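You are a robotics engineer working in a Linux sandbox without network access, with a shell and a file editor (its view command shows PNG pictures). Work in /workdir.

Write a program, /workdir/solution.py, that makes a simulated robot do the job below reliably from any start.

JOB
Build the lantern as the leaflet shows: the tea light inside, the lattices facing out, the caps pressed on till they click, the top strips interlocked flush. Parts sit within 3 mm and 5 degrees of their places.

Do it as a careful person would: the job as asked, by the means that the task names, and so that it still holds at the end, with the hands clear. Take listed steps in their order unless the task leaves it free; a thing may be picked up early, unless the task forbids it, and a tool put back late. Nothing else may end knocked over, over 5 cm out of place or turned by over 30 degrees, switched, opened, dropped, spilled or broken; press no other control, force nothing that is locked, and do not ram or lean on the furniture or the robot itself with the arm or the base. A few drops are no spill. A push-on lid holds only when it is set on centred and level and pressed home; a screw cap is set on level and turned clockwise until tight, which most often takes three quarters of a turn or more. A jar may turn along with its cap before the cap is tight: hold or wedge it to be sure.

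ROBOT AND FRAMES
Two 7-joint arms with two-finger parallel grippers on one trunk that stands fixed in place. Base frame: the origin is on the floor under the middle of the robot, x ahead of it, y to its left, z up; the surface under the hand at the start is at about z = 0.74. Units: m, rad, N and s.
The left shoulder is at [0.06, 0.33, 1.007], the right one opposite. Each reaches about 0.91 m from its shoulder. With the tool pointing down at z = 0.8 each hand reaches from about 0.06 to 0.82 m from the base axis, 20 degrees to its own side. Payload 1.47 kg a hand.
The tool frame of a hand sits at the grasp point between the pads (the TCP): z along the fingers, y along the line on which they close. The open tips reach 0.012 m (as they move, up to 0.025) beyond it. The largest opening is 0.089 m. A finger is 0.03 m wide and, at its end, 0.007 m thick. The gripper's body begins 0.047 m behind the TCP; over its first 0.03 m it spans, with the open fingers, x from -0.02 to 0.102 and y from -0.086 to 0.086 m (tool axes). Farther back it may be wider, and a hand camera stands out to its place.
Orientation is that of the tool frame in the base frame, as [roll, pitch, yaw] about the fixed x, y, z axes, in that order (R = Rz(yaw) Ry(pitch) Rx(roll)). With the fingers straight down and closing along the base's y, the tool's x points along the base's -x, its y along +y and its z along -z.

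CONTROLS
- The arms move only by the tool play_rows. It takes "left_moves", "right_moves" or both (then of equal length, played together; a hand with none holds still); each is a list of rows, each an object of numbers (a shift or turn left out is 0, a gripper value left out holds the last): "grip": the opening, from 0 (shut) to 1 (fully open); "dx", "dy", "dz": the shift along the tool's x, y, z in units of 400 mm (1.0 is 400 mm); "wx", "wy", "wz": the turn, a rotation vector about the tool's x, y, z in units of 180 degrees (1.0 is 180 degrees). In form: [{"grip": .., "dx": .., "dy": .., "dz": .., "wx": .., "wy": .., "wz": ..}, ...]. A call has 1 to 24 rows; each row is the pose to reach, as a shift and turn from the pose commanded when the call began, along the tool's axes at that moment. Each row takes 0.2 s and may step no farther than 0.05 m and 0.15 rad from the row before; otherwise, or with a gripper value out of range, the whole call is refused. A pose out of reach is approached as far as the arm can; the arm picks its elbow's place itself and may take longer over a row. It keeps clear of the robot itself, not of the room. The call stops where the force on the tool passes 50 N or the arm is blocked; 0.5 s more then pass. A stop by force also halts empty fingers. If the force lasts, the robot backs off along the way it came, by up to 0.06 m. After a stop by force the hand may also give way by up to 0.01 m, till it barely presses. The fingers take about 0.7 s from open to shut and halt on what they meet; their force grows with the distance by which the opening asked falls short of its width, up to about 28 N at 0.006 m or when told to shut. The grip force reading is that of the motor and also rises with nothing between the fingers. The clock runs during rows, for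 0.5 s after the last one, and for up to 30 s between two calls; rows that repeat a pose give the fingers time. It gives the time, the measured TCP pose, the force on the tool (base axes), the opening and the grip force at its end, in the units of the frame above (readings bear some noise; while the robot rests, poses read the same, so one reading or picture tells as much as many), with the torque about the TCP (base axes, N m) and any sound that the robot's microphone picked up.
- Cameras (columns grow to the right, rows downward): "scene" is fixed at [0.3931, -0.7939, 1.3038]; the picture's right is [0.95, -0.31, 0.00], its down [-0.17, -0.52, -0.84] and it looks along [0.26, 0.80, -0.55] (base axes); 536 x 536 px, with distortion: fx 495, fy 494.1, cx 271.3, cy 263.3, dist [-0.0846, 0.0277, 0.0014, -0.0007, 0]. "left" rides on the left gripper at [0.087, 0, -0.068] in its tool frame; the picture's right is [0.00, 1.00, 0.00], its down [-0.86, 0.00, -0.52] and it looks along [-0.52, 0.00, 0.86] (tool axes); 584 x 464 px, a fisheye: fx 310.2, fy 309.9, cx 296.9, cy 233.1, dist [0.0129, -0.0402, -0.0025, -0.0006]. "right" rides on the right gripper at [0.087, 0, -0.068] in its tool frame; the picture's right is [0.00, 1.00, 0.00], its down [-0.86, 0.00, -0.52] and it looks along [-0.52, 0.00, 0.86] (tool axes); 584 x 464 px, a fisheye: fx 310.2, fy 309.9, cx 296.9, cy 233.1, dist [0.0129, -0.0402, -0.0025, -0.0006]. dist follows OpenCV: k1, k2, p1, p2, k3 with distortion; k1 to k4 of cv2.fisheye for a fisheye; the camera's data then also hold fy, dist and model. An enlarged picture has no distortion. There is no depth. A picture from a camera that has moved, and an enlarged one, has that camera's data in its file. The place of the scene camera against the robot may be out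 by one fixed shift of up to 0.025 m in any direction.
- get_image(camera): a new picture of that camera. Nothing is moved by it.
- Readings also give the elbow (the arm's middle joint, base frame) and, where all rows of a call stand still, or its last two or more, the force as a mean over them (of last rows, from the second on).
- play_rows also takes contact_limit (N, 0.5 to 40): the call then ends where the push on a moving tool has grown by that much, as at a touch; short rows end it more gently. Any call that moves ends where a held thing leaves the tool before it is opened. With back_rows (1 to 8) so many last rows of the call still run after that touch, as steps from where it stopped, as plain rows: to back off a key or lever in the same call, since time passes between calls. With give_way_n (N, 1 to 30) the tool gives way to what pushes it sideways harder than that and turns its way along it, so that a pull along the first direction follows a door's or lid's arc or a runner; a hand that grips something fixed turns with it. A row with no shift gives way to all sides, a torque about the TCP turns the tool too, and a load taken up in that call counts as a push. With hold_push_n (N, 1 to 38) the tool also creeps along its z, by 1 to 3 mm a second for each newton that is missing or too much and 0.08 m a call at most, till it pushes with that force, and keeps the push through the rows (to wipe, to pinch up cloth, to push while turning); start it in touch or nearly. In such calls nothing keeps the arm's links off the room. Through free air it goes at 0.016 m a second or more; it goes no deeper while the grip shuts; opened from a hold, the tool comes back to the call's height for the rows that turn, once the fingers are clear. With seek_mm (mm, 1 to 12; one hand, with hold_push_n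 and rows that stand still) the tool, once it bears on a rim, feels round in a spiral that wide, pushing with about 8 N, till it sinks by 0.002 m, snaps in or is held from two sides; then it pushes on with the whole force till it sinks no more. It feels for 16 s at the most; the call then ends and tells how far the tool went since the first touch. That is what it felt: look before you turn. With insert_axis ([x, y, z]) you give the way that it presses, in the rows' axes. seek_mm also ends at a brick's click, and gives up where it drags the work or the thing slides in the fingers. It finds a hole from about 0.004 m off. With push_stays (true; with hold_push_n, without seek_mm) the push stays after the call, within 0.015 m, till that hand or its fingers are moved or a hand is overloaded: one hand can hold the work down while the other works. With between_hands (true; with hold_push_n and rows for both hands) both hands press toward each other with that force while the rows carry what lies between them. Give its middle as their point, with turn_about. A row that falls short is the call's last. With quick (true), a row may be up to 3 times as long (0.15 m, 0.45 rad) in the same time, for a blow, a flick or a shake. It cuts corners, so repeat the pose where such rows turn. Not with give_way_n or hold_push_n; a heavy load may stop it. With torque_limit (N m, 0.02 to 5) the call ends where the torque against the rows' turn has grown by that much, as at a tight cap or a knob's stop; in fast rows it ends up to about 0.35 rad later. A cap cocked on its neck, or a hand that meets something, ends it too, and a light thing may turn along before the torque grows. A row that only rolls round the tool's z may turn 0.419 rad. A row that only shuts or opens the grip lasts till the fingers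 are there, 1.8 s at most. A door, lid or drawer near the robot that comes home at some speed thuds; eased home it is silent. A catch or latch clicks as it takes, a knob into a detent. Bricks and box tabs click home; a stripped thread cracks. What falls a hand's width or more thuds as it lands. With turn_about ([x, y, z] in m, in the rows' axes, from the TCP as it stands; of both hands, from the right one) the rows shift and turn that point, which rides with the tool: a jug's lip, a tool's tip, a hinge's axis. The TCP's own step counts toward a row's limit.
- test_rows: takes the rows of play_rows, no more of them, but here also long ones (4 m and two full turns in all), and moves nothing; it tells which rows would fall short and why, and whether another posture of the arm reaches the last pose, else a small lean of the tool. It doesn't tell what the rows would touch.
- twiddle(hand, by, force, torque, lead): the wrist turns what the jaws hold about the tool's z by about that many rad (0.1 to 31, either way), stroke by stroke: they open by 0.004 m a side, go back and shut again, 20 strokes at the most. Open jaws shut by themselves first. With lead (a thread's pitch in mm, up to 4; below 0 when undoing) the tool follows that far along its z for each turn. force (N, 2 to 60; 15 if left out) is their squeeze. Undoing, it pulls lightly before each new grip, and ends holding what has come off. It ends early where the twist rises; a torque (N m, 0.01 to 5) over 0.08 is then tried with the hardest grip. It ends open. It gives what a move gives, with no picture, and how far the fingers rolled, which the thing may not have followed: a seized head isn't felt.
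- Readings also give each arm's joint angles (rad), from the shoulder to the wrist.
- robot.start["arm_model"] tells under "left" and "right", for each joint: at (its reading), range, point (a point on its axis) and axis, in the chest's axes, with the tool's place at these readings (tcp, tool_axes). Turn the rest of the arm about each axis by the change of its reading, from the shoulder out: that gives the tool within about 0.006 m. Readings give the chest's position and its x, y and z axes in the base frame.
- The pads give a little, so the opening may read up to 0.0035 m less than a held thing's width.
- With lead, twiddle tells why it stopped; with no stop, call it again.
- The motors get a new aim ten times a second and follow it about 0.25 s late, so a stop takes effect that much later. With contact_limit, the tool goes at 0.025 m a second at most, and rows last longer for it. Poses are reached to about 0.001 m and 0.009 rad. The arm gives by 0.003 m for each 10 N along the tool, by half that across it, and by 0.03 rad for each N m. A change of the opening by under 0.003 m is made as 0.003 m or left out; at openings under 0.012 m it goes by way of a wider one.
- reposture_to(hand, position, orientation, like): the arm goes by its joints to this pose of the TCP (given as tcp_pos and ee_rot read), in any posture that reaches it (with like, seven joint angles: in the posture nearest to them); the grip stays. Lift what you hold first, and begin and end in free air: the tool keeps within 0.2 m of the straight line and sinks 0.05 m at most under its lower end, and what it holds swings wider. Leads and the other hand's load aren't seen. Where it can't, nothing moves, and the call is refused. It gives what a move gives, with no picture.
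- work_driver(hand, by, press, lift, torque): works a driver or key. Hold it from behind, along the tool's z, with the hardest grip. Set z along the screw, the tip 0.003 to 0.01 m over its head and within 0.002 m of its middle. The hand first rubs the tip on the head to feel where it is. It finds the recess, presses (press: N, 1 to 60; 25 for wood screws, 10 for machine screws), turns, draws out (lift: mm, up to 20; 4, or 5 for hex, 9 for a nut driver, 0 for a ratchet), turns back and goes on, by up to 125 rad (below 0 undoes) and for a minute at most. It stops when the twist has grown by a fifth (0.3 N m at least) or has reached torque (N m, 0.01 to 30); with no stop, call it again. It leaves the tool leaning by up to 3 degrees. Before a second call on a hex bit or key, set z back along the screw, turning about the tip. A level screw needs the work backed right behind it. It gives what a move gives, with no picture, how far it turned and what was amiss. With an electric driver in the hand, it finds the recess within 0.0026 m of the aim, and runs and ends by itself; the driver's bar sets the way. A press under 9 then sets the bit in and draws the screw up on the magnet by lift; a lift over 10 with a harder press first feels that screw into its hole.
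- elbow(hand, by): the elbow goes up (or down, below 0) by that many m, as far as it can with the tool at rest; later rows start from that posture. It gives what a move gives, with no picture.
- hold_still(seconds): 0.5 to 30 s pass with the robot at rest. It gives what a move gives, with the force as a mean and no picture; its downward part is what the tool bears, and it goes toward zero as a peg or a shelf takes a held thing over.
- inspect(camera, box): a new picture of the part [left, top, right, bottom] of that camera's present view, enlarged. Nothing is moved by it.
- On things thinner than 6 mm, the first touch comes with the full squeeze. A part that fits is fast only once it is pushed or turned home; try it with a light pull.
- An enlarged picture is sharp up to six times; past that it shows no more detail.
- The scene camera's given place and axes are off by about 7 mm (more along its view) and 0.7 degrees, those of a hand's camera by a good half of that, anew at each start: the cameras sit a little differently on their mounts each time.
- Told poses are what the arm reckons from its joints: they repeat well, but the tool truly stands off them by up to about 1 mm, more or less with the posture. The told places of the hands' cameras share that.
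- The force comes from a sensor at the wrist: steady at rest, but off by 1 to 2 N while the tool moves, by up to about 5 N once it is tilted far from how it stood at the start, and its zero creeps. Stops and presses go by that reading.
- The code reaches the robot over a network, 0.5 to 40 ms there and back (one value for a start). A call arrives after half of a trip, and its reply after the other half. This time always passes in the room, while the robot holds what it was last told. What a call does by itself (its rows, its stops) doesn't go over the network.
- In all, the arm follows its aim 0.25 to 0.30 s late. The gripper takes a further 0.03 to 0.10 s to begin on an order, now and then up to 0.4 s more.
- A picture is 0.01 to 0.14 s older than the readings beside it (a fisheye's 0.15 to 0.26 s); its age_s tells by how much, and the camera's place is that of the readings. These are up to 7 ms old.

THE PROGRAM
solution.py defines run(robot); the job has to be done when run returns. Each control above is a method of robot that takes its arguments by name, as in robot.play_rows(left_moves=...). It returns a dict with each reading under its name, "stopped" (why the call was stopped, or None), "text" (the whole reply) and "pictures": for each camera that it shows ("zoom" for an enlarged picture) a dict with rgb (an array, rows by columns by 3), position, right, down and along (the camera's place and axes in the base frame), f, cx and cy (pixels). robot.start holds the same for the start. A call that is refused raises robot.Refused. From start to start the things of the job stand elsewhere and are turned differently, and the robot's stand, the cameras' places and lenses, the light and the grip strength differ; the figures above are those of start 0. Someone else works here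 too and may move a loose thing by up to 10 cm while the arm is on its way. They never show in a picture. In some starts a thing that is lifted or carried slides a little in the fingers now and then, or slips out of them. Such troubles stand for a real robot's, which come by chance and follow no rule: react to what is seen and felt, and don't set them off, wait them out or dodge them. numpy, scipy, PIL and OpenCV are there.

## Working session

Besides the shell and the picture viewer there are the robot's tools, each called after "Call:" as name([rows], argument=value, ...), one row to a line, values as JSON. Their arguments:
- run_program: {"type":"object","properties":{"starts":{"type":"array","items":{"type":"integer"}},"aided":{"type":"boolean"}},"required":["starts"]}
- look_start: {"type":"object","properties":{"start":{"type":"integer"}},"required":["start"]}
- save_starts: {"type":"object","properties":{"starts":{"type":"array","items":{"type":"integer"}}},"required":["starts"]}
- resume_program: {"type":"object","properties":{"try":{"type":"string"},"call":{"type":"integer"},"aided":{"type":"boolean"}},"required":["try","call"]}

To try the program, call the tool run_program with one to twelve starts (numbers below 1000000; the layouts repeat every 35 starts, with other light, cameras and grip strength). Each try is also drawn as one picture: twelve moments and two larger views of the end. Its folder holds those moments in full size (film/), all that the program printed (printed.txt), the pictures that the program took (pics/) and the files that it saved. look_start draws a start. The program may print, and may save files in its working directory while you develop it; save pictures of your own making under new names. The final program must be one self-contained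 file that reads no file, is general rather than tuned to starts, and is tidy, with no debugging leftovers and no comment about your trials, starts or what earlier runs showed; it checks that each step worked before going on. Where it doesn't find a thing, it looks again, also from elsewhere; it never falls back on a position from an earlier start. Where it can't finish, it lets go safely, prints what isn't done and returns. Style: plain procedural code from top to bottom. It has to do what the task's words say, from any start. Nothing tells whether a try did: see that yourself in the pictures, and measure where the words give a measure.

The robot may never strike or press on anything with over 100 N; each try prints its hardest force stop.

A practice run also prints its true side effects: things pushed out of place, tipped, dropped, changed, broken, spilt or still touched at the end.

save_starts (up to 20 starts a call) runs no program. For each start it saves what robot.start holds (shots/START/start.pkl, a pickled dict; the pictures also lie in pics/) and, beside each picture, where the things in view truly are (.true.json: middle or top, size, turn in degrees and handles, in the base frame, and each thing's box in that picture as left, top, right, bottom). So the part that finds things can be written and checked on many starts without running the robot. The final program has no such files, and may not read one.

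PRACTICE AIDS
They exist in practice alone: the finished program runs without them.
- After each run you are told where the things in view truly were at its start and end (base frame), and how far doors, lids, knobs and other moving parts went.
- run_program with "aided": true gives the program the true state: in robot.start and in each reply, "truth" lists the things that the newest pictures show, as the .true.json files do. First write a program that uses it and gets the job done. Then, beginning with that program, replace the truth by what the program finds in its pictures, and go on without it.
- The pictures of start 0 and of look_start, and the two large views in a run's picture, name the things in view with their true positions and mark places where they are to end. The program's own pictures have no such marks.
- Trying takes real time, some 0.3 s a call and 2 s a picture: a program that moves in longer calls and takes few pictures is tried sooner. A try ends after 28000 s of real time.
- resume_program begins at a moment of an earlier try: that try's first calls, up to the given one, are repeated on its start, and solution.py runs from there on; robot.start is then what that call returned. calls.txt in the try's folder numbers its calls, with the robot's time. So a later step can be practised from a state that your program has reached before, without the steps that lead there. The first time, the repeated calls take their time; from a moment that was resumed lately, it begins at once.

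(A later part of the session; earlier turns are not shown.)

```bash
cd /workdir && cat src/h_look.py; cat tmp/x_drop.py tmp/x_main.py tmp/x_resume.py tmp/x_trace.py tmp/x_log.py tmp/build.sh tmp/rec.sh tmp/calls.py
```

```text
# ---------------------------------------------------------------- looking

# Where the left hand surveys the table from: x, y, z, yaw in degrees, lean along x and y. The right hand mirrors them.
SURVEY = [(0.38, 0.54, 1.10, 0, 0.55, 0), (0.58, 0.56, 1.06, 100, 0.1, 0), (0.68, 0.46, 1.10, 0, 0.55, 0),
          (0.60, 0.30, 1.08, 80, 0.3, 0.35), (0.66, 0.18, 1.10, 0, 0.55, 0), (0.52, 0.14, 1.06, -100, 0, 0),
          (0.42, 0.16, 1.10, -100, 0, -0.5), (0.45, 0.33, 1.06, 0, -0.1, 0)]
KIT = {"base": 1, "light": 1, "post": 4, "panel": 4, "frame": 1, "cap": 4, "lower strip": 4}


def begin(robot):
    start = robot.start
    cell.update(robot=robot, reading=start, table=0.74, parts=[], fixtures=[], held={}, snaps=0, surveys=0, green=(-0.2, -0.1, 4.8),
                shoulder={}, mount={}, camera_fix={}, command={}, lens=start["pictures"])
    for hand in HANDS:
        cell["shoulder"][hand] = np.array(start["chest position"]) + start["arm_model"][hand]["point"][0]
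        cell["command"][hand] = tool(hand)
    for hand in HANDS:
        centre_wrist(hand)
        play(hand, between(hand, cell["command"][hand], PARKED[hand]), FULL_OPENING)


def centre_wrist(hand):
    """Rise clear of the table and roll the tool to the middle of the last joint's range."""
    model = cell["robot"].start["arm_model"][hand]
    roll = -cell["reading"][hand + "_joint angles"][6] * np.sign(np.dot(model["axis"][6], model["tool_axes"][2]))
    start = cell["command"][hand]
    rise = max(0.0, 1.09 - start[2, 3])
    play(hand, [shifted(start, UP * rise * f) for f in np.linspace(0.2, 1, 5)]
         + [shifted(start, UP * rise) @ level(0, 0, 0, roll * f) for f in np.linspace(0, 1, 16)[1:]])


def survey():
    """Picture the whole table with both hands, each time from other places, and set their cameras right by these pictures."""
    pictures, tables = [], []
    wander = np.random.default_rng(cell["surveys"]).uniform(-1, 1, 3) * (0.02, 0.03, 15) * (cell["surveys"] > 0)
    cell["surveys"] += 1
    for hand, side in (("right", -1), ("left", 1)):
        own, mounts = [], []
        for x, y, z, yaw, lean_x, lean_y in np.array(SURVEY) + (wander[0], wander[1], 0, wander[2], 0, 0):
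            travel(hand, aim((x, 0.065 + side * (y - 0.065), z), np.pi + side * yaw * DEG, (lean_x, side * lean_y)), FULL_OPENING)
            own.append(call("get_image", camera=hand)["pictures"][hand])
            own[-1]["screens"] = finger_screens(tool(hand), opening(hand))
            mounts.append(to_vector(inverse(tool(hand)) @ told_camera(own[-1])))
        cell["mount"][hand] = from_vector(np.mean(mounts, axis=0))
        cell["camera_fix"][hand], table = calibrate(own, cell["table"])
        pictures += own
        tables.append(table)
    if not cell["parts"]:
        cell["table"] = np.mean(tables)
    return pictures


def take_stock():
    """List what stands on the table."""
    pictures = survey()
    cell["parts"], cell["fixtures"], cell["racks"] = find_things(pictures)
    missing = [kind for kind, count in KIT.items() for _ in range(count - len(of_kind(kind)))]
    if missing and (cell["surveys"] < 3 or not all(of_kind(kind) for kind in KIT)):
        raise Trouble("not seen: " + ", ".join(missing))
    cell["colours"] = cell["backdrop"] = learn_colours(pictures)
    for strip in of_kind("lower strip"):
        tell_notches(strip, pictures)
    for post in of_kind("post"):
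        tell_grooves(post, pictures)
    faces = [np.concatenate([roughness(panel, side, pictures) for panel in of_kind("panel")]) for side in (-1, 1)]
    cell["roughness"] = np.mean([values.mean() for values in faces if len(values)])
    for panel in of_kind("panel"):
        tell_lattice(panel, pictures)
    cell["parts"] += [dict(kind=kind, pose=the_base()["pose"], lost=True) for kind in missing]


def finger_screens(T, width):
    """The pieces of a hand that stand in its own camera's view."""
    boxes = gripper_boxes(width)
    return placed(T, boxes[:1] + boxes[6:], 0.8 * MM)


def corners(boxes):
    signs = np.array(list(itertools.product((-1, 1), repeat=3)))
    return np.concatenate([apply(T, signs * half) for T, half in boxes])


def look(hand, points):
    """A picture from the hand's camera as it stands, enlarged as far as these points allow."""
    lens = cell["lens"][hand]
    told, fix = tool(hand) @ cell["mount"][hand], cell["camera_fix"][hand]
    local = apply(inverse(told @ fix), points)
    uv, size = pixels(lens, local), np.array(lens["rgb"].shape[1::-1])
    spare = np.minimum(lens["f"] * 0.01 / np.linalg.norm(local, axis=1)[:, None], 30)
    low, high = np.maximum((uv - spare).min(axis=0), 0), np.minimum((uv + spare).max(axis=0), size)
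    half = max((high - low).max() / 2, 70)
    if half > 200:
        picture = call("get_image", camera=hand)["pictures"][hand]
    else:
        middle = np.clip((low + high) / 2, half, size - half)
        picture = call("inspect", camera=hand, box=np.r_[middle - half, middle + half].astype(int).tolist())["pictures"]["zoom"]
    told[:3, 3] = picture["position"]
    picture["camera"] = told @ fix @ inverse(told) @ told_camera(picture)
    picture["tool"] = told @ inverse(cell["mount"][hand])
    picture["screens"] = finger_screens(picture["tool"], opening(hand))
    return picture


def screens_for(picture, *parts):
    """All that may hide some of these parts."""
    close = [other for other in cell["parts"] if not other.get("lost") and not any(other is part for part in parts)
             and np.linalg.norm(other["pose"][:2, 3] - parts[0]["pose"][:2, 3]) < 0.25]
    return picture.get("screens", []) + [B for other in close for B in solid(other)] + cell["fixtures"]


def best_fit(picture, form, guess, spread, screens, pivot=None):
    """Fit a shape near the guess, and search ever more widely as long as it matches badly. Returns its pose and match."""
    T, match = fit_shape(picture, form, guess, spread, screens, pivot, search=False)
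    for scale, good in ((1, 0.97), (2.5, 0.8)):
        if match < good:
            other, other_match = fit_shape(picture, form, guess, scale * np.array(spread), screens, pivot)
            if other_match > match + 0.02 * scale:
                T, match = other, other_match
    trace(picture, form, screens, guess, T, match, pivot)
    return T, match


def better_fit(picture, form, T, match, guesses, spread, screens, pivot=None):
    """The pose and match given, unless a fit from one of the other guesses is clearly better."""
    for guess in guesses:
        other, other_match = fit_shape(picture, form, guess, spread, screens, pivot)
        if other_match > match + 0.04:
            T, match = other, other_match
    trace(picture, form, screens, guesses[0], T, match, pivot)
    return T, match


def trace(*a):
    pass


def showing(part, pictures):
    """The pictures that have the part in view, the nearest first."""
    middle = corners(solid(part)).mean(0)
    return sorted((picture for picture in pictures if inside(picture, project(picture, middle), 40)),
                  key=lambda picture: np.linalg.norm(picture["camera"][:3, 3] - middle))


def tell_notches(part, pictures):
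    """Weigh up whether a strip's notches face up or down. Returns whether that changed the belief."""
    if not part["kind"].endswith("strip"):
        return False
    for picture in showing(part, pictures)[:6]:
        screens = screens_for(picture, part)
        T, _ = fit_shape(picture, SHAPES[part["kind"]], part["pose"], (1.5, 1.5, 0.5, 0.2, 0.2, 1), screens, search=False)
        for kind, sign in (("lower strip", 1), ("upper strip", -1)):
            tried, _ = fit_shape(picture, SHAPES[kind], T, (0.7, 0.7, 0.3, 0.1, 0.1, 0.3), screens, search=False)
            points, normals, weights = visible_edges(picture, SHAPES[kind], tried, screens)
            if len(points):
                part["notches"] = part.get("notches", 0) + sign * (edges_found(picture, apply(tried, points), normals) - 0.6) @ weights
    before, part["kind"] = part["kind"], "lower strip" if part.get("notches", 0) >= 0 else "upper strip"
    print("  side", part["kind"], round(part.get("notches", 0)))
    return part["kind"] != before


def groove_votes(post, picture):
    """For each face of the post: above 0 if the picture shows a dark groove along it, below 0 if it shows none."""
    screens, eye, votes = screens_for(picture, post), picture["camera"][:3, 3], np.zeros(4)
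    T, _ = fit_shape(picture, SHAPES["post"], post["pose"], (1.5, 1.5, 0.5, 0.2, 0.2, 1), screens, search=False)
    grey = np.log(picture["rgb"].astype(np.float32).mean(2) + 8)
    z, y = np.mgrid[120:18:-2.0, -8:8.1:0.5]
    for k in range(4):
        face = T @ level(0, 0, 0, k * np.pi / 2)
        points = apply(face, np.dstack([np.full_like(y, 11), y, z]) * MM)
        uv, sight = project(picture, points), unit(eye - points[25, 16]) @ face[:3, :3]
        rows = (inside(picture, uv) & ~hidden(eye, points.reshape(-1, 3), screens).reshape(y.shape)).all(axis=1)
        if sight[0] > max(0.1, 0.58 * abs(sight[1])) and rows.sum() >= 12:
            profile = np.median(from_above(picture, grey, points, 0)[rows], axis=0)
            darker = min(profile[:7].mean(), profile[-7:].mean()) - profile[9:-9].min()
            width = abs(np.linalg.det([uv[25, -1] - uv[25, 0], unit(uv[30, 16] - uv[20, 16])]))
            votes[k] = np.clip((darker - 0.21) / 0.1, -1 if width > 9 else 0, 2)
    return votes


def tell_grooves(post, pictures):
    """Find which way a post's grooves face; where the pictures leave a doubt, look at the faces in question."""
    votes = sum((groove_votes(post, picture) for picture in showing(post, pictures)), np.zeros(4))
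    for attempt in range(4):
        margins = votes[:2] - votes[2:]
        print("  grooves", votes)
        if abs(margins).min() >= 1.9:
            break
        face = np.argmin(abs(margins))
        outward = post["pose"][:3, :3] @ turn(UP * (face * np.pi / 2 + 0.5 * (-1) ** attempt))[:, 0]
        outward *= np.sign(3 * outward[2] + (-outward[0] if attempt < 2 else outward[0]))
        hand = view_from(apply(post["pose"], UP * 0.08), 0.24, -outward - UP * 0.9)
        votes += 2 * groove_votes(post, look(hand, corners(solid(post))))
    post["pose"] = post["pose"] @ level(0, 0, 0, np.argmax(votes + np.roll(votes, -1)) * np.pi / 2)
    print("  post", np.argmax(votes + np.roll(votes, -1)))


def roughness(panel, side, pictures):
    """How full of edges the pictures show points on that face of a panel."""
    points = apply(panel["pose"], np.array([(x, 3.2 * side, z) for x in range(-36, 37, 6) for z in range(24, 112, 6)]) * MM)
    values = []
    for picture in pictures:
        eye, uv = picture["camera"][:3, 3], project(picture, points)
        shown = inside(picture, uv) & (unit(eye - points) @ panel["pose"][:3, 1] * side > 0.3)
        column, row = uv[shown & ~hidden(eye, points, screens_for(picture, panel))].astype(int).T
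        values.append(edge_maps(picture)[1][:, row, column].sum(0))
    return np.concatenate(values)


def tell_lattice(panel, pictures):
    """Find which side of a panel has the lattice: it is full of edges, and the paper side is smooth."""
    front, back = (roughness(panel, side, pictures) - cell["roughness"] for side in (-1, 1))
    print("  lattice", round(front.sum()), len(front), round(back.sum()), len(back), cell["roughness"])
    if front.sum() < back.sum():
        panel["pose"] = panel["pose"] @ level(0, 0, 0, np.pi)


def view_from(point, distance, wanted, hands=HANDS):
    """Bring a camera to look at the point, as nearly along the wanted direction as the arms allow. Returns the hand."""
    options = []
    for hand in hands:
        mount = cell["mount"][hand]
        poses = np.array([aim((0, 0, 0), yaw, lean * np.array([np.cos(way), np.sin(way)]))
                          for yaw in np.arange(24) * np.pi / 12 for lean in (0.0, 0.2, 0.4, 0.6) for way in np.arange(8) * np.pi / 4])
        cameras = poses @ mount
        poses = shifted(poses, point - distance * cameras[:, :3, 2] - cameras[:, :3, 3])
        moves = np.linalg.norm(poses[:, :3] - cell["command"][hand][:3], axis=(1, 2))
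        eases = ease(hand, poses)
        scores = 0.1 * np.minimum(eases, 1) - np.linalg.norm(cameras[:, :3, 2] - unit(np.array(wanted)), axis=1) - 0.05 * moves
        options += [(score, hand, T) for score, T, e in zip(scores, poses, eases) if e > 0.1]
    others = obstacles()
    screens = [B for B in others if gaps([pose(point)], [box(*[-1, 1] * 3)], [B])[0] > 0.008]
    for _, hand, T in sorted(options, key=lambda option: -option[0]):
        if room(hand, [T], FULL_OPENING, others)[0] > 0.02 and not hidden((T @ cell["mount"][hand])[:3, 3], point[None], screens)[0]:
            travel(hand, T, FULL_OPENING)
            return hand
    raise Trouble("no place to look from")

# dev only: let go of chosen parts in mid carry
import zlib as _z
_play = play
DROPS = {}
def _drop_plan(robot):
    seed = _z.crc32(robot.start["pictures"]["scene"]["rgb"].tobytes())
    r = np.random.default_rng(seed); DROPS["r"] = r
    for kind in DROP_SETS[seed % len(DROP_SETS)]: DROPS[kind] = int(r.integers({"light": 1, "frame": 1, "lower strip": 2, "upper strip": 2}.get(kind, 4)))
_insert = insert
def insert(hand, seat):
    kind = cell["held"][hand]["kind"]
    if DROPS.get(kind) == len([p for p in seated() if p["kind"] == kind]):
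        DROPS["armed"] = True; del DROPS[kind]
    _insert(hand, seat)
def play(hand, poses, width=None, **options):
    if DROPS.pop("armed", False) if hand in cell["held"] else False:
        r = DROPS["r"]; part = cell["held"][hand]
        n = min(len(poses), int(r.integers(3, 7)) if r.random() < 0.7 else int(r.integers(3, max(4, len(poses) - 4))))
        _play(hand, poses[:n]); 
        _play(hand, poses[n:n + 3] or [poses[-1]], part["thickness"] + 0.02); _play(hand, [cell["command"][hand]] * 3, 0)
        print("! dropped", part["kind"], n, len(poses), tool(hand)[:3, 3])
        return None
    return _play(hand, poses, width, **options)
_run_d = run
def run(robot):
    _drop_plan(robot); _run_d(robot)
DROP_SETS = [["light", "panel", "upper strip"], ["post", "panel", "lower strip"], ["panel", "frame", "cap"]]

import pickle, time as _t
_T0 = _t.time()
def snap(name):
    pickle.dump({k: v for k, v in cell.items() if k not in ("robot", "reading")}, open("snap_%04d.pkl" % len(LOG), "wb"))
    print("== call", len(LOG), name, "t=%.0f" % cell["reading"]["time_s"], "wall=%.0f" % (_t.time() - _T0))
_tidy_up = tidy_up
def tidy_up():
    snap("step")
    _tidy_up()

def restore(robot, run, k=-1):
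    import glob
    f = sorted(glob.glob("/workdir/runs/%s/snap_*.pkl" % run))[k] if k < 0 else "/workdir/runs/%s/snap_%04d.pkl" % (run, k)
    cell.update(pickle.load(open(f, "rb")))
    cell.update(robot=robot, reading=robot.start); cell.setdefault("backdrop", cell.get("colours"))
    r = call("hold_still", seconds=0.5)
    for h in HANDS: cell["command"][h] = tool(h)
def say(*a): print("!", *a)
def F(h): return np.array(cell["reading"][h + "_contact_force"])
def true(name, near_xy, camera="scene"):
    r = call("get_image", camera=camera)
    c = [t for t in r["truth"] if name in t["name"]]
    t = min(c, key=lambda t: np.linalg.norm(np.array(t["centre"][:2]) - near_xy)); say(t["centre"], t["yaw"], t["tilt"], t["foot_top_z"]); return t

from PIL import Image as _Image
_N = [0]
def trace(picture, form, screens, guess, T, match, pivot):
    kind = next((k for k, v in SHAPES.items() if v is form), "lantern")
    pv = guess if pivot is None else pivot
    d = to_vector(inverse(pv) @ T @ inverse(guess) @ pv) / ([MM] * 3 + [DEG] * 3)
    if "n" not in picture:
        _N[0] += 1; picture["n"] = _N[0]; picture["k"] = 0
        picture["im"] = np.clip(picture["rgb"] * 1.3, 0, 255).astype(np.uint8)
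    print("    #%d %s m=%.2f" % (picture["n"], kind.replace(" ", "_"), match), d)
    p, n, w = visible_edges(picture, form, T, screens)
    col = [(255, 0, 0), (0, 255, 255), (255, 255, 0), (255, 0, 255), (0, 255, 0)][picture["k"] % 5]; picture["k"] += 1
    for u in (project(picture, apply(T, p)) if len(p) else []):
        cv2.circle(picture["im"], (int(u[0] * 16), int(u[1] * 16)), 12, col, -1, cv2.LINE_AA, 4)
    _Image.fromarray(picture["im"]).save("ov_%03d.jpg" % picture["n"], quality=88)
    FITS.append(dict(n=picture["n"], kind=kind, guess=guess, T=T, match=match, pivot=pivot, screens=screens))
    if picture["n"] not in PICS:
        PICS[picture["n"]] = {k: v for k, v in picture.items() if k not in ("im", "edge_maps", "tints", "rgb")}
        PICS[picture["n"]]["png"] = cv2.imencode(".jpg", picture["rgb"], [cv2.IMWRITE_JPEG_QUALITY, 96])[1]
FITS, PICS = [], {}
import builtins as _b
_LOGF = open("trace.txt", "w")
def print(*a):
    _b.print(*a, file=_LOGF, flush=True)
    if str(a[0]).startswith(("Trouble", "The lantern", "!")): _b.print(len(LOG), *a)
_run0 = run
def run(robot):
    import pickle
    try: _run0(robot)
    finally:
        pickle.dump((FITS, PICS), open("fits.pkl", "wb"))
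        print("WALL", {k: round(v) for k, v in WALL.items()})

import pickle, time as _time
LOG, WALL = [], {}
class Spy:
    def __init__(self, robot): self._r = robot; self.start = robot.start; self.Refused = robot.Refused
    def __getattr__(self, name):
        def f(**a):
            t = _time.time(); r = getattr(self._r, name)(**a); WALL[name] = WALL.get(name, 0) + _time.time() - t
            q = {k: v for k, v in r.items() if k != 'pictures'}
            LOG.append((name, a, q)); return r
        return f
_run = run
def run(robot):
    np.set_printoptions(precision=2, suppress=True, linewidth=170)
    try: _run(Spy(robot))
    finally: pickle.dump(LOG, open('log.pkl', 'wb'))
#!/bin/bash
# usage: build.sh [extra files appended]
cd /workdir; cat src/*.py "$@" > solution.py; python3 -c "import ast;ast.parse(open('solution.py').read())"
#!/bin/bash
# recovery-related lines of a run
grep -E "^(!|Trouble|found|aside|drag |tip up|  spots|  fits|  lattice|  touched|  pin)" runs/$1/trace.txt | awk '/^!/{f=1} f' | cut -c1-${3:-150} | head -${2:-40}
import pickle,sys,numpy as np
L=pickle.load(open(f'runs/{sys.argv[1]}/log.pkl','rb'))
a0=int(sys.argv[2]); b0=int(sys.argv[3]) if len(sys.argv)>3 else len(L)
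for i in range(a0%len(L),b0):
    n,a,q=L[i]
    if n=='play_rows':
        h='left' if 'left_moves' in a else 'right'; r=a[h+'_moves'][-1]
        print(i,h[0],len(a[h+'_moves']),a.get('contact_limit',''),[round(r[k]*(400 if k[0]=='d' else 180),1) for k in ('dx','dy','dz','wx','wy','wz')],q[h+'_tcp_pos'],q[h+'_ee_rot'],'F',q[h+'_contact_force'],'w',q[h+'_width'],q[h+'_joint angles'] if '-j' in sys.argv[0:1] or len(sys.argv)>4 else '',[l[:150] for l in q['text'].split('\n') if not l.startswith(('right_','chest','left_','time','left joints','right joints'))] or '')
    else: print(i,n,a)
```

```bash
cd /workdir && for s in 37 39 42; do echo "=== $s"; bash tmp/rec.sh 029_start$s 400 | grep -vE "^  (spots|fits|lattice)" | awk '/dropped panel/{f=1} f' | head -36; done
```

```text
=== 37
! dropped panel 5 18 [0.6  0.34 1.06]
Trouble: the panel is not in the fingers
found panel 0.97 [0.6628, 0.49, 0.7998] [-0.98  0.02  0.18] True
aside panel left 0.45 [0.66 0.55] [ 0.42 -0.09] [0. 0. 1.]
found panel 0.95 [0.9234, 0.2217, 0.8698] [0.32 0.86 0.4 ] True
Trouble: the fingers get no hold of the panel
Trouble: the fingers get no hold of the panel
Trouble: the fingers get no hold of the panel
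Trouble: the fingers get no hold of the panel
Trouble: the fingers get no hold of the panel
=== 39
! dropped panel 6 20 [0.65 0.26 1.06]
Trouble: the panel is not in the fingers
found panel 0.98 [0.7646, 0.3218, 0.7526] [ 0.01 -0.98  0.17] True
Trouble: the panel did not come up as it should
found panel 0.97 [0.6439, 0.3278, 0.804] [-0.    0.09  1.  ] False
aside frame left -0.0 [0.78 0.49] [0.52 0.49] [0. 0. 1.]
drag panel left 0.07 36 [0.82 0.33] [0.8  0.37] 75
found panel 1.0 [0.7861, 0.2713, 0.7503] [ 0.21 -0.98  0.  ] True
drag panel left 0.07 26 [0.83 0.32] [0.71 0.26] 43
found panel 1.0 [0.7343, 0.1932, 0.7393] [-0.01 -1.    0.  ] False
drag panel left 0.07 12 [0.77 0.24] [0.72 0.26] 38
found panel 0.99 [0.7296, 0.1919, 0.7431] [ 0. -1.  0.] False
drag panel left 0.07 12 [0.69 0.15] [0.71 0.14] 41
found panel 1.0 [0.7257, 0.1916, 0.7402] [-0. -1.  0.] False
drag panel left 0.07 12 [0.77 0.24] [0.72 0.26] 44
found panel 0.99 [0.7233, 0.191, 0.7391] [-0. -1.  0.] True
drag panel left 0.07 11 [0.77 0.24] [0.72 0.26] 44
found panel 0.99 [0.7225, 0.1909, 0.7393] [-0. -1.  0.] True
drag panel left 0.07 11 [0.77 0.23] [0.72 0.26] 45
found panel 1.0 [0.7213, 0.1905, 0.7388] [-0. -1.  0.] False
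drag panel left 0.07 11 [0.77 0.23] [0.72 0.26] 45
found panel 0.99 [0.7192, 0.1895, 0.7402] [ 0. -1.  0.] True
drag panel left 0.07 11 [0.68 0.15] [0.72 0.14] 44
found panel 0.99 [0.7162, 0.1889, 0.7391] [-0. -1.  0.] False
drag panel left 0.07 11 [0.76 0.24] [0.72 0.26] 41
found panel 1.0 [0.715, 0.189, 0.7399] [ 0. -1.  0.] True
drag panel left 0.07 11 [0.68 0.14] [0.72 0.14] 39
found panel 1.0 [0.7127, 0.1891, 0.7404] [-0. -1.  0.] True
drag panel left 0.07 9 [0.68 0.14] [0.71 0.14] 37
found panel 0.99 [0.7125, 0.1891, 0.7405] [ 0.01 -1.    0.  ] True
drag panel left 0.07 9 [0.68 0.14] [0.72 0.14] 35
found panel 1.0 [0.7111, 0.1878, 0.7431] [ 0. -1.  0.] False
drag panel left 0.07 9 [0.68 0.14] [0.71 0.14] 34
found panel 1.0 [0.7129, 0.1877, 0.7431] [-0. -1.  0.] False
drag panel left 0.07 9 [0.68 0.14] [0.71 0.14] 32
found panel 1.0 [0.7153, 0.1885, 0.7431] [-0. -1.  0.] False
=== 42
! dropped panel 5 38 [0.53 0.31 1.06]
Trouble: the panel is not in the fingers
found panel 0.99 [0.4781, 0.3411, 0.7541] [-0.01  0.98  0.19] True
drag panel left 0.07 36 [0.42 0.34] [0.49 0.53] -80
found panel 1.0 [0.477, 0.4607, 0.7434] [-0.  1.  0.] False
drag panel left 0.07 22 [0.42 0.48] [0.53 0.52] -71
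found panel 1.0 [0.5104, 0.4655, 0.7434] [0. 1. 0.] False
drag panel left 0.07 15 [0.56 0.44] [0.53 0.4 ] -61
found panel 1.0 [0.5164, 0.4685, 0.7434] [0. 1. 0.] False
drag panel left 0.07 12 [0.56 0.43] [0.53 0.4 ] -51
found panel 1.0 [0.5187, 0.4717, 0.7434] [0. 1. 0.] False
drag panel left 0.07 11 [0.56 0.43] [0.53 0.4 ] -42
found panel 1.0 [0.522, 0.4706, 0.7434] [0. 1. 0.] False
drag panel left 0.07 11 [0.56 0.42] [0.53 0.4 ] -38
found panel 1.0 [0.5228, 0.4697, 0.7434] [0. 1. 0.] False
drag panel left 0.07 8 [0.55 0.42] [0.53 0.4 ] -30
found panel 0.99 [0.5235, 0.4695, 0.7434] [-0.  1.  0.] False
drag panel left 0.07 7 [0.5  0.52] [0.52 0.52] -27
found panel 0.99 [0.5237, 0.4692, 0.7434] [0. 1. 0.] False
drag panel left 0.07 7 [0.55 0.41] [0.53 0.4 ] -26
found panel 1.0 [0.5242, 0.4684, 0.7434] [0. 1. 0.] False
drag panel left 0.07 7 [0.55 0.41] [0.53 0.4 ] -24
found panel 1.0 [0.5232, 0.4665, 0.7434] [0. 1. 0.] False
drag panel left 0.07 7 [0.55 0.41] [0.52 0.4 ] -23
found panel 0.99 [0.5235, 0.4669, 0.7434] [0. 1. 0.] False
drag panel left 0.07 5 [0.54 0.41] [0.52 0.4 ] -19
found panel 1.0 [0.5217, 0.4672, 0.7434] [0. 1. 0.] False
drag panel left 0.07 5 [0.54 0.41] [0.53 0.4 ] -18
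found panel 1.0 [0.5214, 0.4663, 0.7434] [0. 1. 0.] False
drag panel left 0.07 5 [0.54 0.41] [0.53 0.4 ] -18
found panel 1.0 [0.5214, 0.4679, 0.7434] [0. 1. 0.] False
drag panel left 0.07 5 [0.54 0.41] [0.53 0.4 ] -16
found panel 1.0 [0.5224, 0.4687, 0.7434] [0. 1. 0.] False
tip up left [0.53 0.39] 0.124
found panel 1.0 [0.5185, 0.458, 0.7434] [0. 1. 0.] False
tip up left [0.53 0.39] 0.124
```

```bash
cd /workdir && for s in 48 49 55 38 50 51; do echo "=== $s"; bash tmp/rec.sh 029_start$s 400 | grep -vE "^  (spots|fits|lattice)" | awk '/dropped panel/{f=1} f' | head -22; done
```

```text
=== 48
! dropped panel 3 17 [0.66 0.33 1.06]
Trouble: the panel is not in the fingers
found panel 1.0 [0.7064, 0.3696, 0.756] [ 0.02 -0.98  0.19] True
aside frame left -0.0 [0.61 0.52] [0.46 0.47] [0. 0. 1.]
drag panel left 0.07 25 [0.77 0.38] [0.69 0.45] -8
found panel 1.0 [0.6548, 0.459, 0.7431] [-0. -1.  0.] False
drag panel left 0.07 5 [0.72 0.47] [0.7  0.45] -7
found panel 1.0 [0.6384, 0.4483, 0.7431] [ 0. -1.  0.] False
tip up left [0.63 0.39] 0.097
found panel 1.0 [0.6368, 0.4431, 0.7431] [ 0. -1.  0.] False
tip up left [0.63 0.39] 0.097
found panel 1.0 [0.6363, 0.4425, 0.7431] [ 0. -1.  0.] False
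tip up left [0.63 0.39] 0.097
found panel 1.0 [0.637, 0.4447, 0.7431] [-0. -1.  0.] False
drag panel left 0.07 36 [0.58 0.45] [0.72 0.35] 90
found panel 1.0 [0.6508, 0.4614, 0.7431] [ 0. -1.  0.] False
drag panel left 0.07 5 [0.71 0.47] [0.7  0.45] -3
found panel 1.0 [0.6367, 0.45, 0.7431] [ 0. -1.  0.] False
tip up left [0.63 0.39] 0.097
found panel 1.0 [0.6356, 0.4442, 0.7431] [-0. -1.  0.] False
tip up left [0.63 0.39] 0.097
found panel 1.0 [0.6353, 0.4436, 0.7431] [ 0. -1.  0.] False
=== 49
! dropped panel 3 35 [0.43 0.28 1.06]
Trouble: the panel is not in the fingers
found panel 0.97 [0.3378, 0.2338, 0.75] [-0.09  0.99  0.13] True
aside lower strip left 0.0 [0.37 0.12] [ 0.34 -0.21] [0. 0. 1.]
aside cap left -0.0 [ 0.4  -0.01] [ 0.44 -0.15] [0. 0. 1.]
drag panel right 0.07 36 [0.29 0.2 ] [ 0.4 -0. ] 58
found panel 0.96 [0.3558, 0.2178, 0.7545] [-0.08  0.99  0.12] True
drag panel right 0.07 36 [0.31 0.18] [ 0.4  -0.02] 60
found panel 0.96 [0.3837, 0.1804, 0.7529] [-0.    0.98  0.18] False
drag panel left 0.07 31 [0.34 0.14] [ 0.41 -0.04] 45
found panel 1.0 [0.3988, 0.0757, 0.7429] [0. 1. 0.] False
drag panel left 0.07 15 [0.43 0.13] [0.41 0.08] 33
found panel 1.0 [0.3974, 0.0652, 0.7429] [-0.  1.  0.] False
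drag panel left 0.07 14 [0.37 0.01] [ 0.41 -0.04] 29
found panel 0.91 [0.3926, 0.0635, 0.7429] [-0.  1.  0.] False
drag panel left 0.07 14 [0.36 0.01] [ 0.41 -0.04] 28
found panel 1.0 [0.3997, 0.044, 0.7429] [-0.  1.  0.] False
found cap 0.98 [0.3249, -0.0001, 0.7518] [ 0. -0.  1.] True
aside cap right -0.0 [ 0.32 -0.  ] [0.34 0.21] [0. 0. 1.]
drag panel right 0.07 10 [ 0.37 -0.01] [ 0.41 -0.04] 26
found panel 1.0 [0.4065, 0.0398, 0.7429] [-0.  1.  0.] False
drag panel left 0.07 10 [ 0.38 -0.02] [ 0.41 -0.04] 26
=== 55
! dropped panel 5 36 [0.49 0.36 1.06]
Trouble: the panel is not in the fingers
found panel 0.98 [0.4163, 0.3817, 0.7539] [-0.03  0.98  0.17] True
found upper strip 0.96 [0.5643, -0.0789, 0.7488] [ 0. -0.  1.] False
aside frame left -0.0 [0.62 0.58] [0.7  0.55] [0. 0. 1.]
drag panel left 0.07 36 [0.36 0.38] [0.43 0.58] -70
found panel 0.99 [0.419, 0.4165, 0.7541] [-0.03  0.98  0.18] True
drag panel left 0.07 36 [0.36 0.41] [0.47 0.58] -91
found panel 0.99 [0.4286, 0.4799, 0.7536] [-0.2   0.98  0.  ] False
drag panel left 0.07 27 [0.37 0.48] [0.47 0.57] -88
found panel 1.0 [0.4355, 0.5038, 0.7438] [-0.  1.  0.] False
drag panel left 0.07 25 [0.37 0.5 ] [0.48 0.57] -92
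found panel 0.99 [0.4568, 0.5122, 0.7438] [0. 1. 0.] False
drag panel left 0.07 19 [0.52 0.5 ] [0.48 0.45] -79
found panel 1.0 [0.4628, 0.5159, 0.7438] [0. 1. 0.] False
drag panel left 0.07 18 [0.4  0.54] [0.47 0.57] -71
found panel 1.0 [0.4704, 0.5217, 0.7438] [0. 1. 0.] False
drag panel left 0.07 14 [0.42 0.55] [0.48 0.57] -60
found panel 1.0 [0.4711, 0.5178, 0.7438] [0. 1. 0.] False
drag panel left 0.07 14 [0.52 0.48] [0.48 0.45] -56
found panel 1.0 [0.4691, 0.5192, 0.7438] [0. 1. 0.] False
drag panel left 0.07 12 [0.52 0.48] [0.48 0.45] -49
=== 38
! dropped panel 4 22 [0.55 0.22 1.06]
Trouble: the panel is not in the fingers
found panel 0.83 [0.5098, 0.2311, 0.8181] [0.   0.51 0.86] True
aside panel left 0.33 [0.54 0.23] [0.36 0.23] [0. 0. 1.]
found panel 0.99 [0.3609, 0.2284, 0.8025] [-0.  0.  1.] False
! dropped frame 3 39 [0.48 0.45 0.96]
Trouble: the frame is not in the fingers
found frame 0.98 [0.4358, 0.4242, 0.7475] [-0. -0.  1.] False
! dropped cap 3 27 [ 0.58 -0.34  0.99]
Trouble: the cap is not in the fingers
found cap 1.0 [0.6512, -0.289, 0.7511] [-0.    0.01 -1.  ] True
aside cap right 0.61 [ 0.65 -0.29] [ 0.33 -0.  ] [ 0.71 -0.71  0.  ]
found cap 0.99 [0.3382, -0.0095, 0.75] [ 0.76  0.64 -0.  ] False
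aside cap right 0.69 [ 0.33 -0.  ] [0.34 0.01] [0. 0. 1.]
found cap 1.0 [0.3411, 0.0098, 0.7495] [ 0. -0.  1.] False
=== 50
! dropped panel 5 18 [0.5  0.24 1.03]
Trouble: the panel is not in the fingers
found panel 0.97 [0.4687, 0.2763, 0.8087] [0.05 0.52 0.85] False
aside panel left 0.76 [0.5  0.27] [0.3  0.07] [0. 0. 1.]
found panel 0.99 [0.301, 0.0665, 0.8025] [-0. -0.  1.] False
! dropped frame 4 21 [0.42 0.53 0.99]
Trouble: the frame is not in the fingers
found frame 0.99 [0.4005, 0.4858, 0.7475] [ 0. -0.  1.] False
! dropped cap 5 18 [ 0.36 -0.08  0.99]
Trouble: the cap is not in the fingers
found cap 0.99 [0.3667, -0.1154, 0.7504] [-0.88 -0.48  0.  ] False
=== 51
! dropped panel 3 22 [0.59 0.38 1.06]
Trouble: the panel is not in the fingers
found panel 0.94 [0.5942, 0.3821, 0.8125] [-0.16 -0.08  0.98] False
! dropped frame 6 22 [0.57 0.45 0.99]
Trouble: the frame is not in the fingers
found frame 0.98 [0.5873, 0.542, 0.7474] [0. 0. 1.] False
! dropped cap 3 34 [ 0.83 -0.16  0.97]
Trouble: the cap is not in the fingers
found cap 1.0 [0.7726, -0.3091, 0.7501] [-0.15 -0.99 -0.  ] False
drag cap right 0.0 12 [ 0.77 -0.32] [ 0.73 -0.26] 0
found cap 0.97 [0.7684, -0.2965, 0.752] [-0.02 -0.82 -0.58] True
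aside cap right 0.33 [ 0.77 -0.3 ] [ 0.43 -0.02] [ 0. -1.  0.]
found cap 0.97 [0.4399, -0.0299, 0.7499] [ 0.63 -0.77 -0.  ] False
aside cap right 0.53 [ 0.43 -0.02] [ 0.46 -0.01] [0. 0. 1.]
found cap 1.0 [0.4665, -0.0093, 0.7494] [0. 0. 1.] False
```

```bash
cd /workdir && for s in 48 42 46 52 55 49; do echo "=== $s"; grep -nE "^(tip up|  ground|found panel|== call|  lead)" runs/029_start$s/trace.txt | awk '/tip up/{f=1} f' | grep -v "lead" | head -9; grep -E "^(tip up|  lead)" runs/029_start$s/trace.txt | awk '/tip up/{f=1} f' | head -6;  done
```

```text
=== 48
237:tip up left [0.63 0.39] 0.097
238:  ground -0.004612145314455307
269:found panel 1.0 [0.6368, 0.4431, 0.7431] [ 0. -1.  0.] False
270:== call 361 step t=664 wall=793
271:tip up left [0.63 0.39] 0.097
272:  ground -0.004512145314455318
304:found panel 1.0 [0.6363, 0.4425, 0.7431] [ 0. -1.  0.] False
305:== call 402 step t=720 wall=843
306:tip up left [0.63 0.39] 0.097
tip up left [0.63 0.39] 0.097
  lead 0 1.5 [ 0.2 -1.5  0.3] 0.0
  lead 0 3.0 [ 0.  -3.  -0.4] 1.3
  lead 0 4.3 [-1.7 -4.3  0.7] 2.3
  lead 1 4.3 [-0.8 -4.3  0. ] 3.0
  lead 2 4.5 [-0.5 -4.5 -0.4] 3.7
=== 42
550:tip up left [0.53 0.39] 0.124
551:  ground -0.0035582599935644055
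586:found panel 1.0 [0.5185, 0.458, 0.7434] [0. 1. 0.] False
587:== call 750 step t=1471 wall=1671
588:tip up left [0.53 0.39] 0.124
589:  ground -0.0033582599935644275
623:found panel 1.0 [0.5178, 0.4569, 0.7434] [0. 1. 0.] False
624:== call 793 step t=1533 wall=1725
625:tip up left [0.53 0.39] 0.124
tip up left [0.53 0.39] 0.124
  lead 0 1.5 [-0.4 -1.5  0.2] 0.0
  lead 0 2.5 [-0.5 -2.5  0. ] 1.3
  lead 0 3.6 [-0.5 -3.6  0.1] 2.4
  lead 0 4.8 [-0.9 -4.8  0.1] 3.3
  lead 1 5.2 [-0.9 -5.2 -0.1] 3.8
=== 46
331:tip up left [0.67 0.39] 0.124
332:  ground -0.0044901877797352
363:found panel 1.0 [0.6649, 0.4585, 0.7442] [ 0. -1.  0.] False
364:== call 489 step t=1008 wall=1239
365:tip up left [0.67 0.39] 0.124
366:  ground -0.004590187779735189
398:found panel 1.0 [0.6645, 0.4577, 0.7442] [ 0. -1.  0.] False
399:== call 530 step t=1069 wall=1310
400:tip up left [0.67 0.39] 0.124
tip up left [0.67 0.39] 0.124
  lead 0 1.4 [ 0.  -1.4  0.3] 0.0
  lead 0 3.1 [ 0.6 -3.1  0.1] 1.3
  lead 0 3.9 [ 0.7 -3.9  0.1] 2.3
  lead 0 4.7 [ 0.8 -4.7  0.3] 3.1
  lead 1 5.3 [ 0.7 -5.3 -0.3] 3.6
=== 52
316:tip up left [0.67 0.32] 0.124
317:  ground -0.004369349157457014
352:found panel 0.96 [0.6732, 0.3488, 0.7616] [-0.02  1.    0.01] True
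353:== call 489 step t=993 wall=1231
409:found panel 1.0 [0.7101, 0.2541, 0.744] [-0.  1.  0.] False
410:== call 548 step t=1064 wall=1318
432:found panel 1.0 [0.706, 0.2465, 0.744] [0. 1. 0.] False
433:== call 574 step t=1107 wall=1364
454:found panel 1.0 [0.7045, 0.2458, 0.744] [-0.  1.  0.] False
tip up left [0.67 0.32] 0.124
  lead 0 1.2 [-0.1  1.2 -0.3] 0.0
  lead 0 2.6 [-0.3  2.6  0.3] 1.3
  lead 0 3.9 [-1.1  3.9  0.1] 2.4
  lead 0 4.7 [-1.3  4.7 -0.2] 3.2
  lead 1 4.6 [-1.   4.6 -0.4] 3.8
=== 55
=== 49
480:tip up left [ 0.41 -0.05] 0.124
481:  ground -0.0033499164623203015
517:found panel 0.91 [0.4155, 0.028, 0.7429] [-0.  1.  0.] False
518:== call 752 step t=1605 wall=1713
519:tip up left [ 0.41 -0.05] 0.124
520:  ground -0.0034499164623202905
556:found panel 1.0 [0.4171, 0.0212, 0.7429] [-0.  1.  0.] False
557:== call 800 step t=1682 wall=1775
558:tip up left [ 0.41 -0.05] 0.124
tip up left [ 0.41 -0.05] 0.124
  lead 0 1.0 [ 0.  -1.   0.1] 0.0
  lead 0 3.1 [ 0.7 -3.1  0.2] 1.3
  lead 0 3.7 [ 0.7 -3.7 -0.1] 2.3
  lead 0 5.0 [ 1.1 -5.   0.2] 3.1
  lead 1 5.5 [ 1.4 -5.5 -0.1] 3.6
```

```bash
cd /workdir && sed -n 588,612p runs/029_start42/trace.txt; sed -n 316,345p runs/029_start52/trace.txt; python3 tmp/calls.py 029_start42 750 775 | cut -c1-200
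```

```text
tip up left [0.53 0.39] 0.124
  ground -0.0033582599935644275
  lead 0 1.2 [-0.4 -1.2 -0.2] 0.0
  lead 0 2.9 [-0.4 -2.9  0. ] 1.3
  lead 0 4.3 [-0.6 -4.3  0.5] 2.3
  lead 1 5.0 [-0.8 -5.   0. ] 3.0
  lead 2 5.8 [-1.1 -5.8 -0.4] 3.5
  lead 3 5.9 [-0.9 -5.8 -0.9] 3.8
  lead 4 5.8 [-1.2 -5.8 -0.9] 4.1
  lead 5 6.5 [-1.  -6.3 -1.7] 4.4
  lead 6 6.0 [-1.3 -5.6 -2.2] 4.5
  lead 7 5.9 [-1.6 -5.3 -2.5] 4.8
  lead 8 5.7 [-0.6 -5.  -2.7] 5.0
  lead 9 0.1 [ 0.1 -0.1 -0.1] 5.4
  lead 9 0.1 [ 0.  -0.2  0.1] 6.7
  lead 9 -0.3 [0.  0.1 0.3] 8.0
  lead 9 0.1 [ 0.  -0.1  0. ] 9.3
  lead 9 -0.1 [0.2 0.  0.1] 10.6
  lead 9 0.0 [ 0.  -0.1  0.1] 11.9
  lead 9 0.0 [-0.3 -0.2  0.2] 13.2
  lead 9 -0.1 [0.  0.  0.2] 14.5
  lead 9 -0.1 [0.1 0.  0.1] 15.8
  lead 9 -0.3 [-0.1  0.1  0.3] 17.1
  lead 9 0.0 [ 0.  -0.2  0.2] 18.4
  lead 9 -0.3 [0.3 0.  0.5] 19.7
tip up left [0.67 0.32] 0.124
  ground -0.004369349157457014
  lead 0 1.2 [-0.1  1.2 -0.3] 0.0
  lead 0 2.6 [-0.3  2.6  0.3] 1.3
  lead 0 3.9 [-1.1  3.9  0.1] 2.4
  lead 0 4.7 [-1.3  4.7 -0.2] 3.2
  lead 1 4.6 [-1.   4.6 -0.4] 3.8
  lead 2 5.0 [-1.2  5.  -0.4] 4.3
  lead 3 5.0 [-1.5  5.  -0.7] 4.8
  lead 4 6.0 [-1.1  5.9 -1.3] 5.3
  lead 5 5.1 [-0.9  5.  -1.3] 5.6
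  lead 6 5.3 [-1.2  4.8 -2.3] 6.0
  lead 7 5.3 [-1.5  4.9 -2.1] 6.5
  lead 8 5.9 [-1.6  5.1 -2.9] 6.9
  lead 9 6.0 [-1.8  5.2 -3.1] 7.2
  lead 10 6.7 [-1.9  5.3 -4.1] 7.4
  lead 11 6.7 [-2.1  5.1 -4.3] 7.5
  lead 12 6.0 [-1.8  4.3 -4.2] 7.6
  lead 13 6.7 [-1.9  4.4 -5.1] 7.8
  lead 14 7.3 [-1.4  4.4 -5.8] 7.9
  lead 15 6.9 [-1.2  4.  -5.7] 7.8
  lead 16 7.3 [-1.2  3.7 -6.3] 7.8
  lead 17 7.6 [-2.4  3.3 -6.8] 7.8
  lead 18 8.2 [-2.4  2.7 -7.7] 7.6
  lead 19 7.5 [-2.3  2.3 -7.1] 7.3
  lead 20 7.8 [-0.8  2.2 -7.5] 7.2
  lead 21 7.1 [-1.3  1.4 -7. ] 7.0
  lead 22 7.7 [-1.7  0.5 -7.7] 7.0
  lead 23 8.2 [-1.3  0.1 -8.2] 6.8
  filling 0.3 6
750 l 7  [-103.5, -4.3, 73.4, -18.3, -14.0, -14.7] [0.525, 0.5453, 0.7974] [3.14, -0.004, -1.573] F [-0.5, -0.2, 0.5] w 0.0  
751 hold_still {'seconds': 0.5}
752 l 21 2 [-0.1, -0.0, 40.0, 0.0, 0.0, 0.0] [0.5254, 0.5456, 0.7645] [3.142, -0.004, -1.573] F [-0.3, -0.3, 1.0] w 0.0  ["stopped in row 19 (left hand): the force on the tool changed by as much as wa
753 l 2  [0.0, 0.0, -2.3, 0.0, 0.0, 0.0] [0.5252, 0.5458, 0.7664] [3.142, -0.004, -1.573] F [-0.2, 0.0, 0.4] w 0.0  
754 l 2  [0.0, 0.0, -0.4, 0.0, 0.0, 0.0] [0.5253, 0.5457, 0.7675] [3.142, -0.004, -1.573] F [-0.3, -0.2, 0.3] w 0.0  
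755 l 23 6 [45.0, -0.0, 0.1, 0.0, 0.0, 0.0] [0.5248, 0.5336, 0.7676] [-3.138, 0.005, -1.568] F [0.1, 1.1, 0.9] w 0.0  ["stopped in row 10 (left hand): the force on the tool changed by as much as was a
756 l 1  [1.3, -0.0, 0.0, 0.0, 0.0, 0.0] [0.5254, 0.5337, 0.7672] [3.142, -0.002, -1.571] F [0.1, 2.8, 0.7] w 0.0  
757 l 1  [1.0, -0.0, 0.0, 0.0, 0.0, 0.0] [0.5253, 0.5335, 0.7675] [-3.14, 0.002, -1.569] F [0.3, 4.2, 0.2] w 0.0  
758 l 1  [0.8, 0.0, -8.3, 0.0, 0.0, 0.0] [0.5253, 0.5332, 0.7758] [-3.14, 0.002, -1.569] F [0.5, 4.9, 0.7] w 0.0  
759 l 1  [1.2, 0.0, -8.1, 0.0, 0.0, 0.0] [0.5258, 0.5322, 0.7843] [-3.138, 0.004, -1.567] F [0.8, 5.7, 1.1] w 0.0  
760 l 1  [1.5, 0.0, -8.0, 0.0, 0.0, 0.0] [0.5253, 0.5309, 0.7928] [-3.138, 0.003, -1.569] F [0.6, 5.7, 1.6] w 0.0  
761 l 1  [2.0, 0.0, -7.9, 0.0, 0.0, 0.0] [0.5254, 0.5291, 0.8004] [-3.138, 0.003, -1.567] F [0.9, 5.7, 1.6] w 0.0  
762 l 1  [2.6, 0.0, -7.6, 0.0, 0.0, 0.0] [0.5256, 0.5264, 0.8085] [-3.136, 0.003, -1.566] F [0.7, 6.2, 2.4] w 0.0  
763 l 1  [2.9, 0.0, -7.5, 0.0, 0.0, 0.0] [0.526, 0.5233, 0.8159] [-3.137, 0.003, -1.569] F [1.0, 5.5, 2.9] w 0.0  
764 l 1  [3.6, 0.0, -7.2, 0.0, 0.0, 0.0] [0.5258, 0.5195, 0.8232] [-3.137, 0.003, -1.569] F [1.3, 5.2, 3.2] w 0.0  
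765 l 1  [4.1, 0.0, -6.8, 0.0, 0.0, 0.0] [0.5264, 0.5155, 0.8309] [-3.137, 0.002, -1.569] F [0.3, 4.9, 3.4] w 0.0  
766 l 1  [4.6, 0.0, -6.5, 0.0, 0.0, 0.0] [0.5252, 0.5076, 0.8339] [3.141, -0.002, -1.572] F [-0.4, 0.0, 0.8] w 0.0  
767 l 1  [1.1, -0.0, 0.8, 0.0, 0.0, 0.0] [0.5254, 0.5071, 0.8344] [3.141, -0.002, -1.572] F [-0.3, 0.1, 0.6] w 0.0  
768 l 1  [1.1, -0.0, 0.8, 0.0, 0.0, 0.0] [0.5249, 0.5057, 0.8333] [3.141, -0.002, -1.572] F [-0.3, -0.2, 0.4] w 0.0  
769 l 1  [1.1, -0.0, 0.8, 0.0, 0.0, 0.0] [0.5252, 0.5047, 0.8325] [3.141, -0.002, -1.572] F [-0.3, 0.0, 0.7] w 0.0  
770 l 1  [1.1, -0.0, 0.8, 0.0, 0.0, 0.0] [0.5255, 0.5036, 0.8324] [3.141, -0.002, -1.572] F [-0.5, -0.1, 0.6] w 0.0  
771 l 1  [1.1, -0.0, 0.8, 0.0, 0.0, 0.0] [0.5249, 0.5021, 0.8314] [3.141, -0.002, -1.572] F [-0.3, 0.0, 0.6] w 0.0  
772 l 1  [1.1, -0.0, 0.8, 0.0, 0.0, 0.0] [0.5253, 0.5014, 0.8302] [3.141, -0.002, -1.572] F [0.0, 0.1, 0.5] w 0.0  
773 l 1  [1.1, -0.0, 0.8, 0.0, 0.0, 0.0] [0.5256, 0.5003, 0.829] [3.141, -0.002, -1.572] F [-0.3, -0.1, 0.5] w 0.0  
774 l 1  [1.1, -0.0, 0.8, 0.0, 0.0, 0.0] [0.525, 0.4989, 0.8289] [3.141, -0.002, -1.572] F [-0.4, -0.1, 0.6] w 0.0  
```

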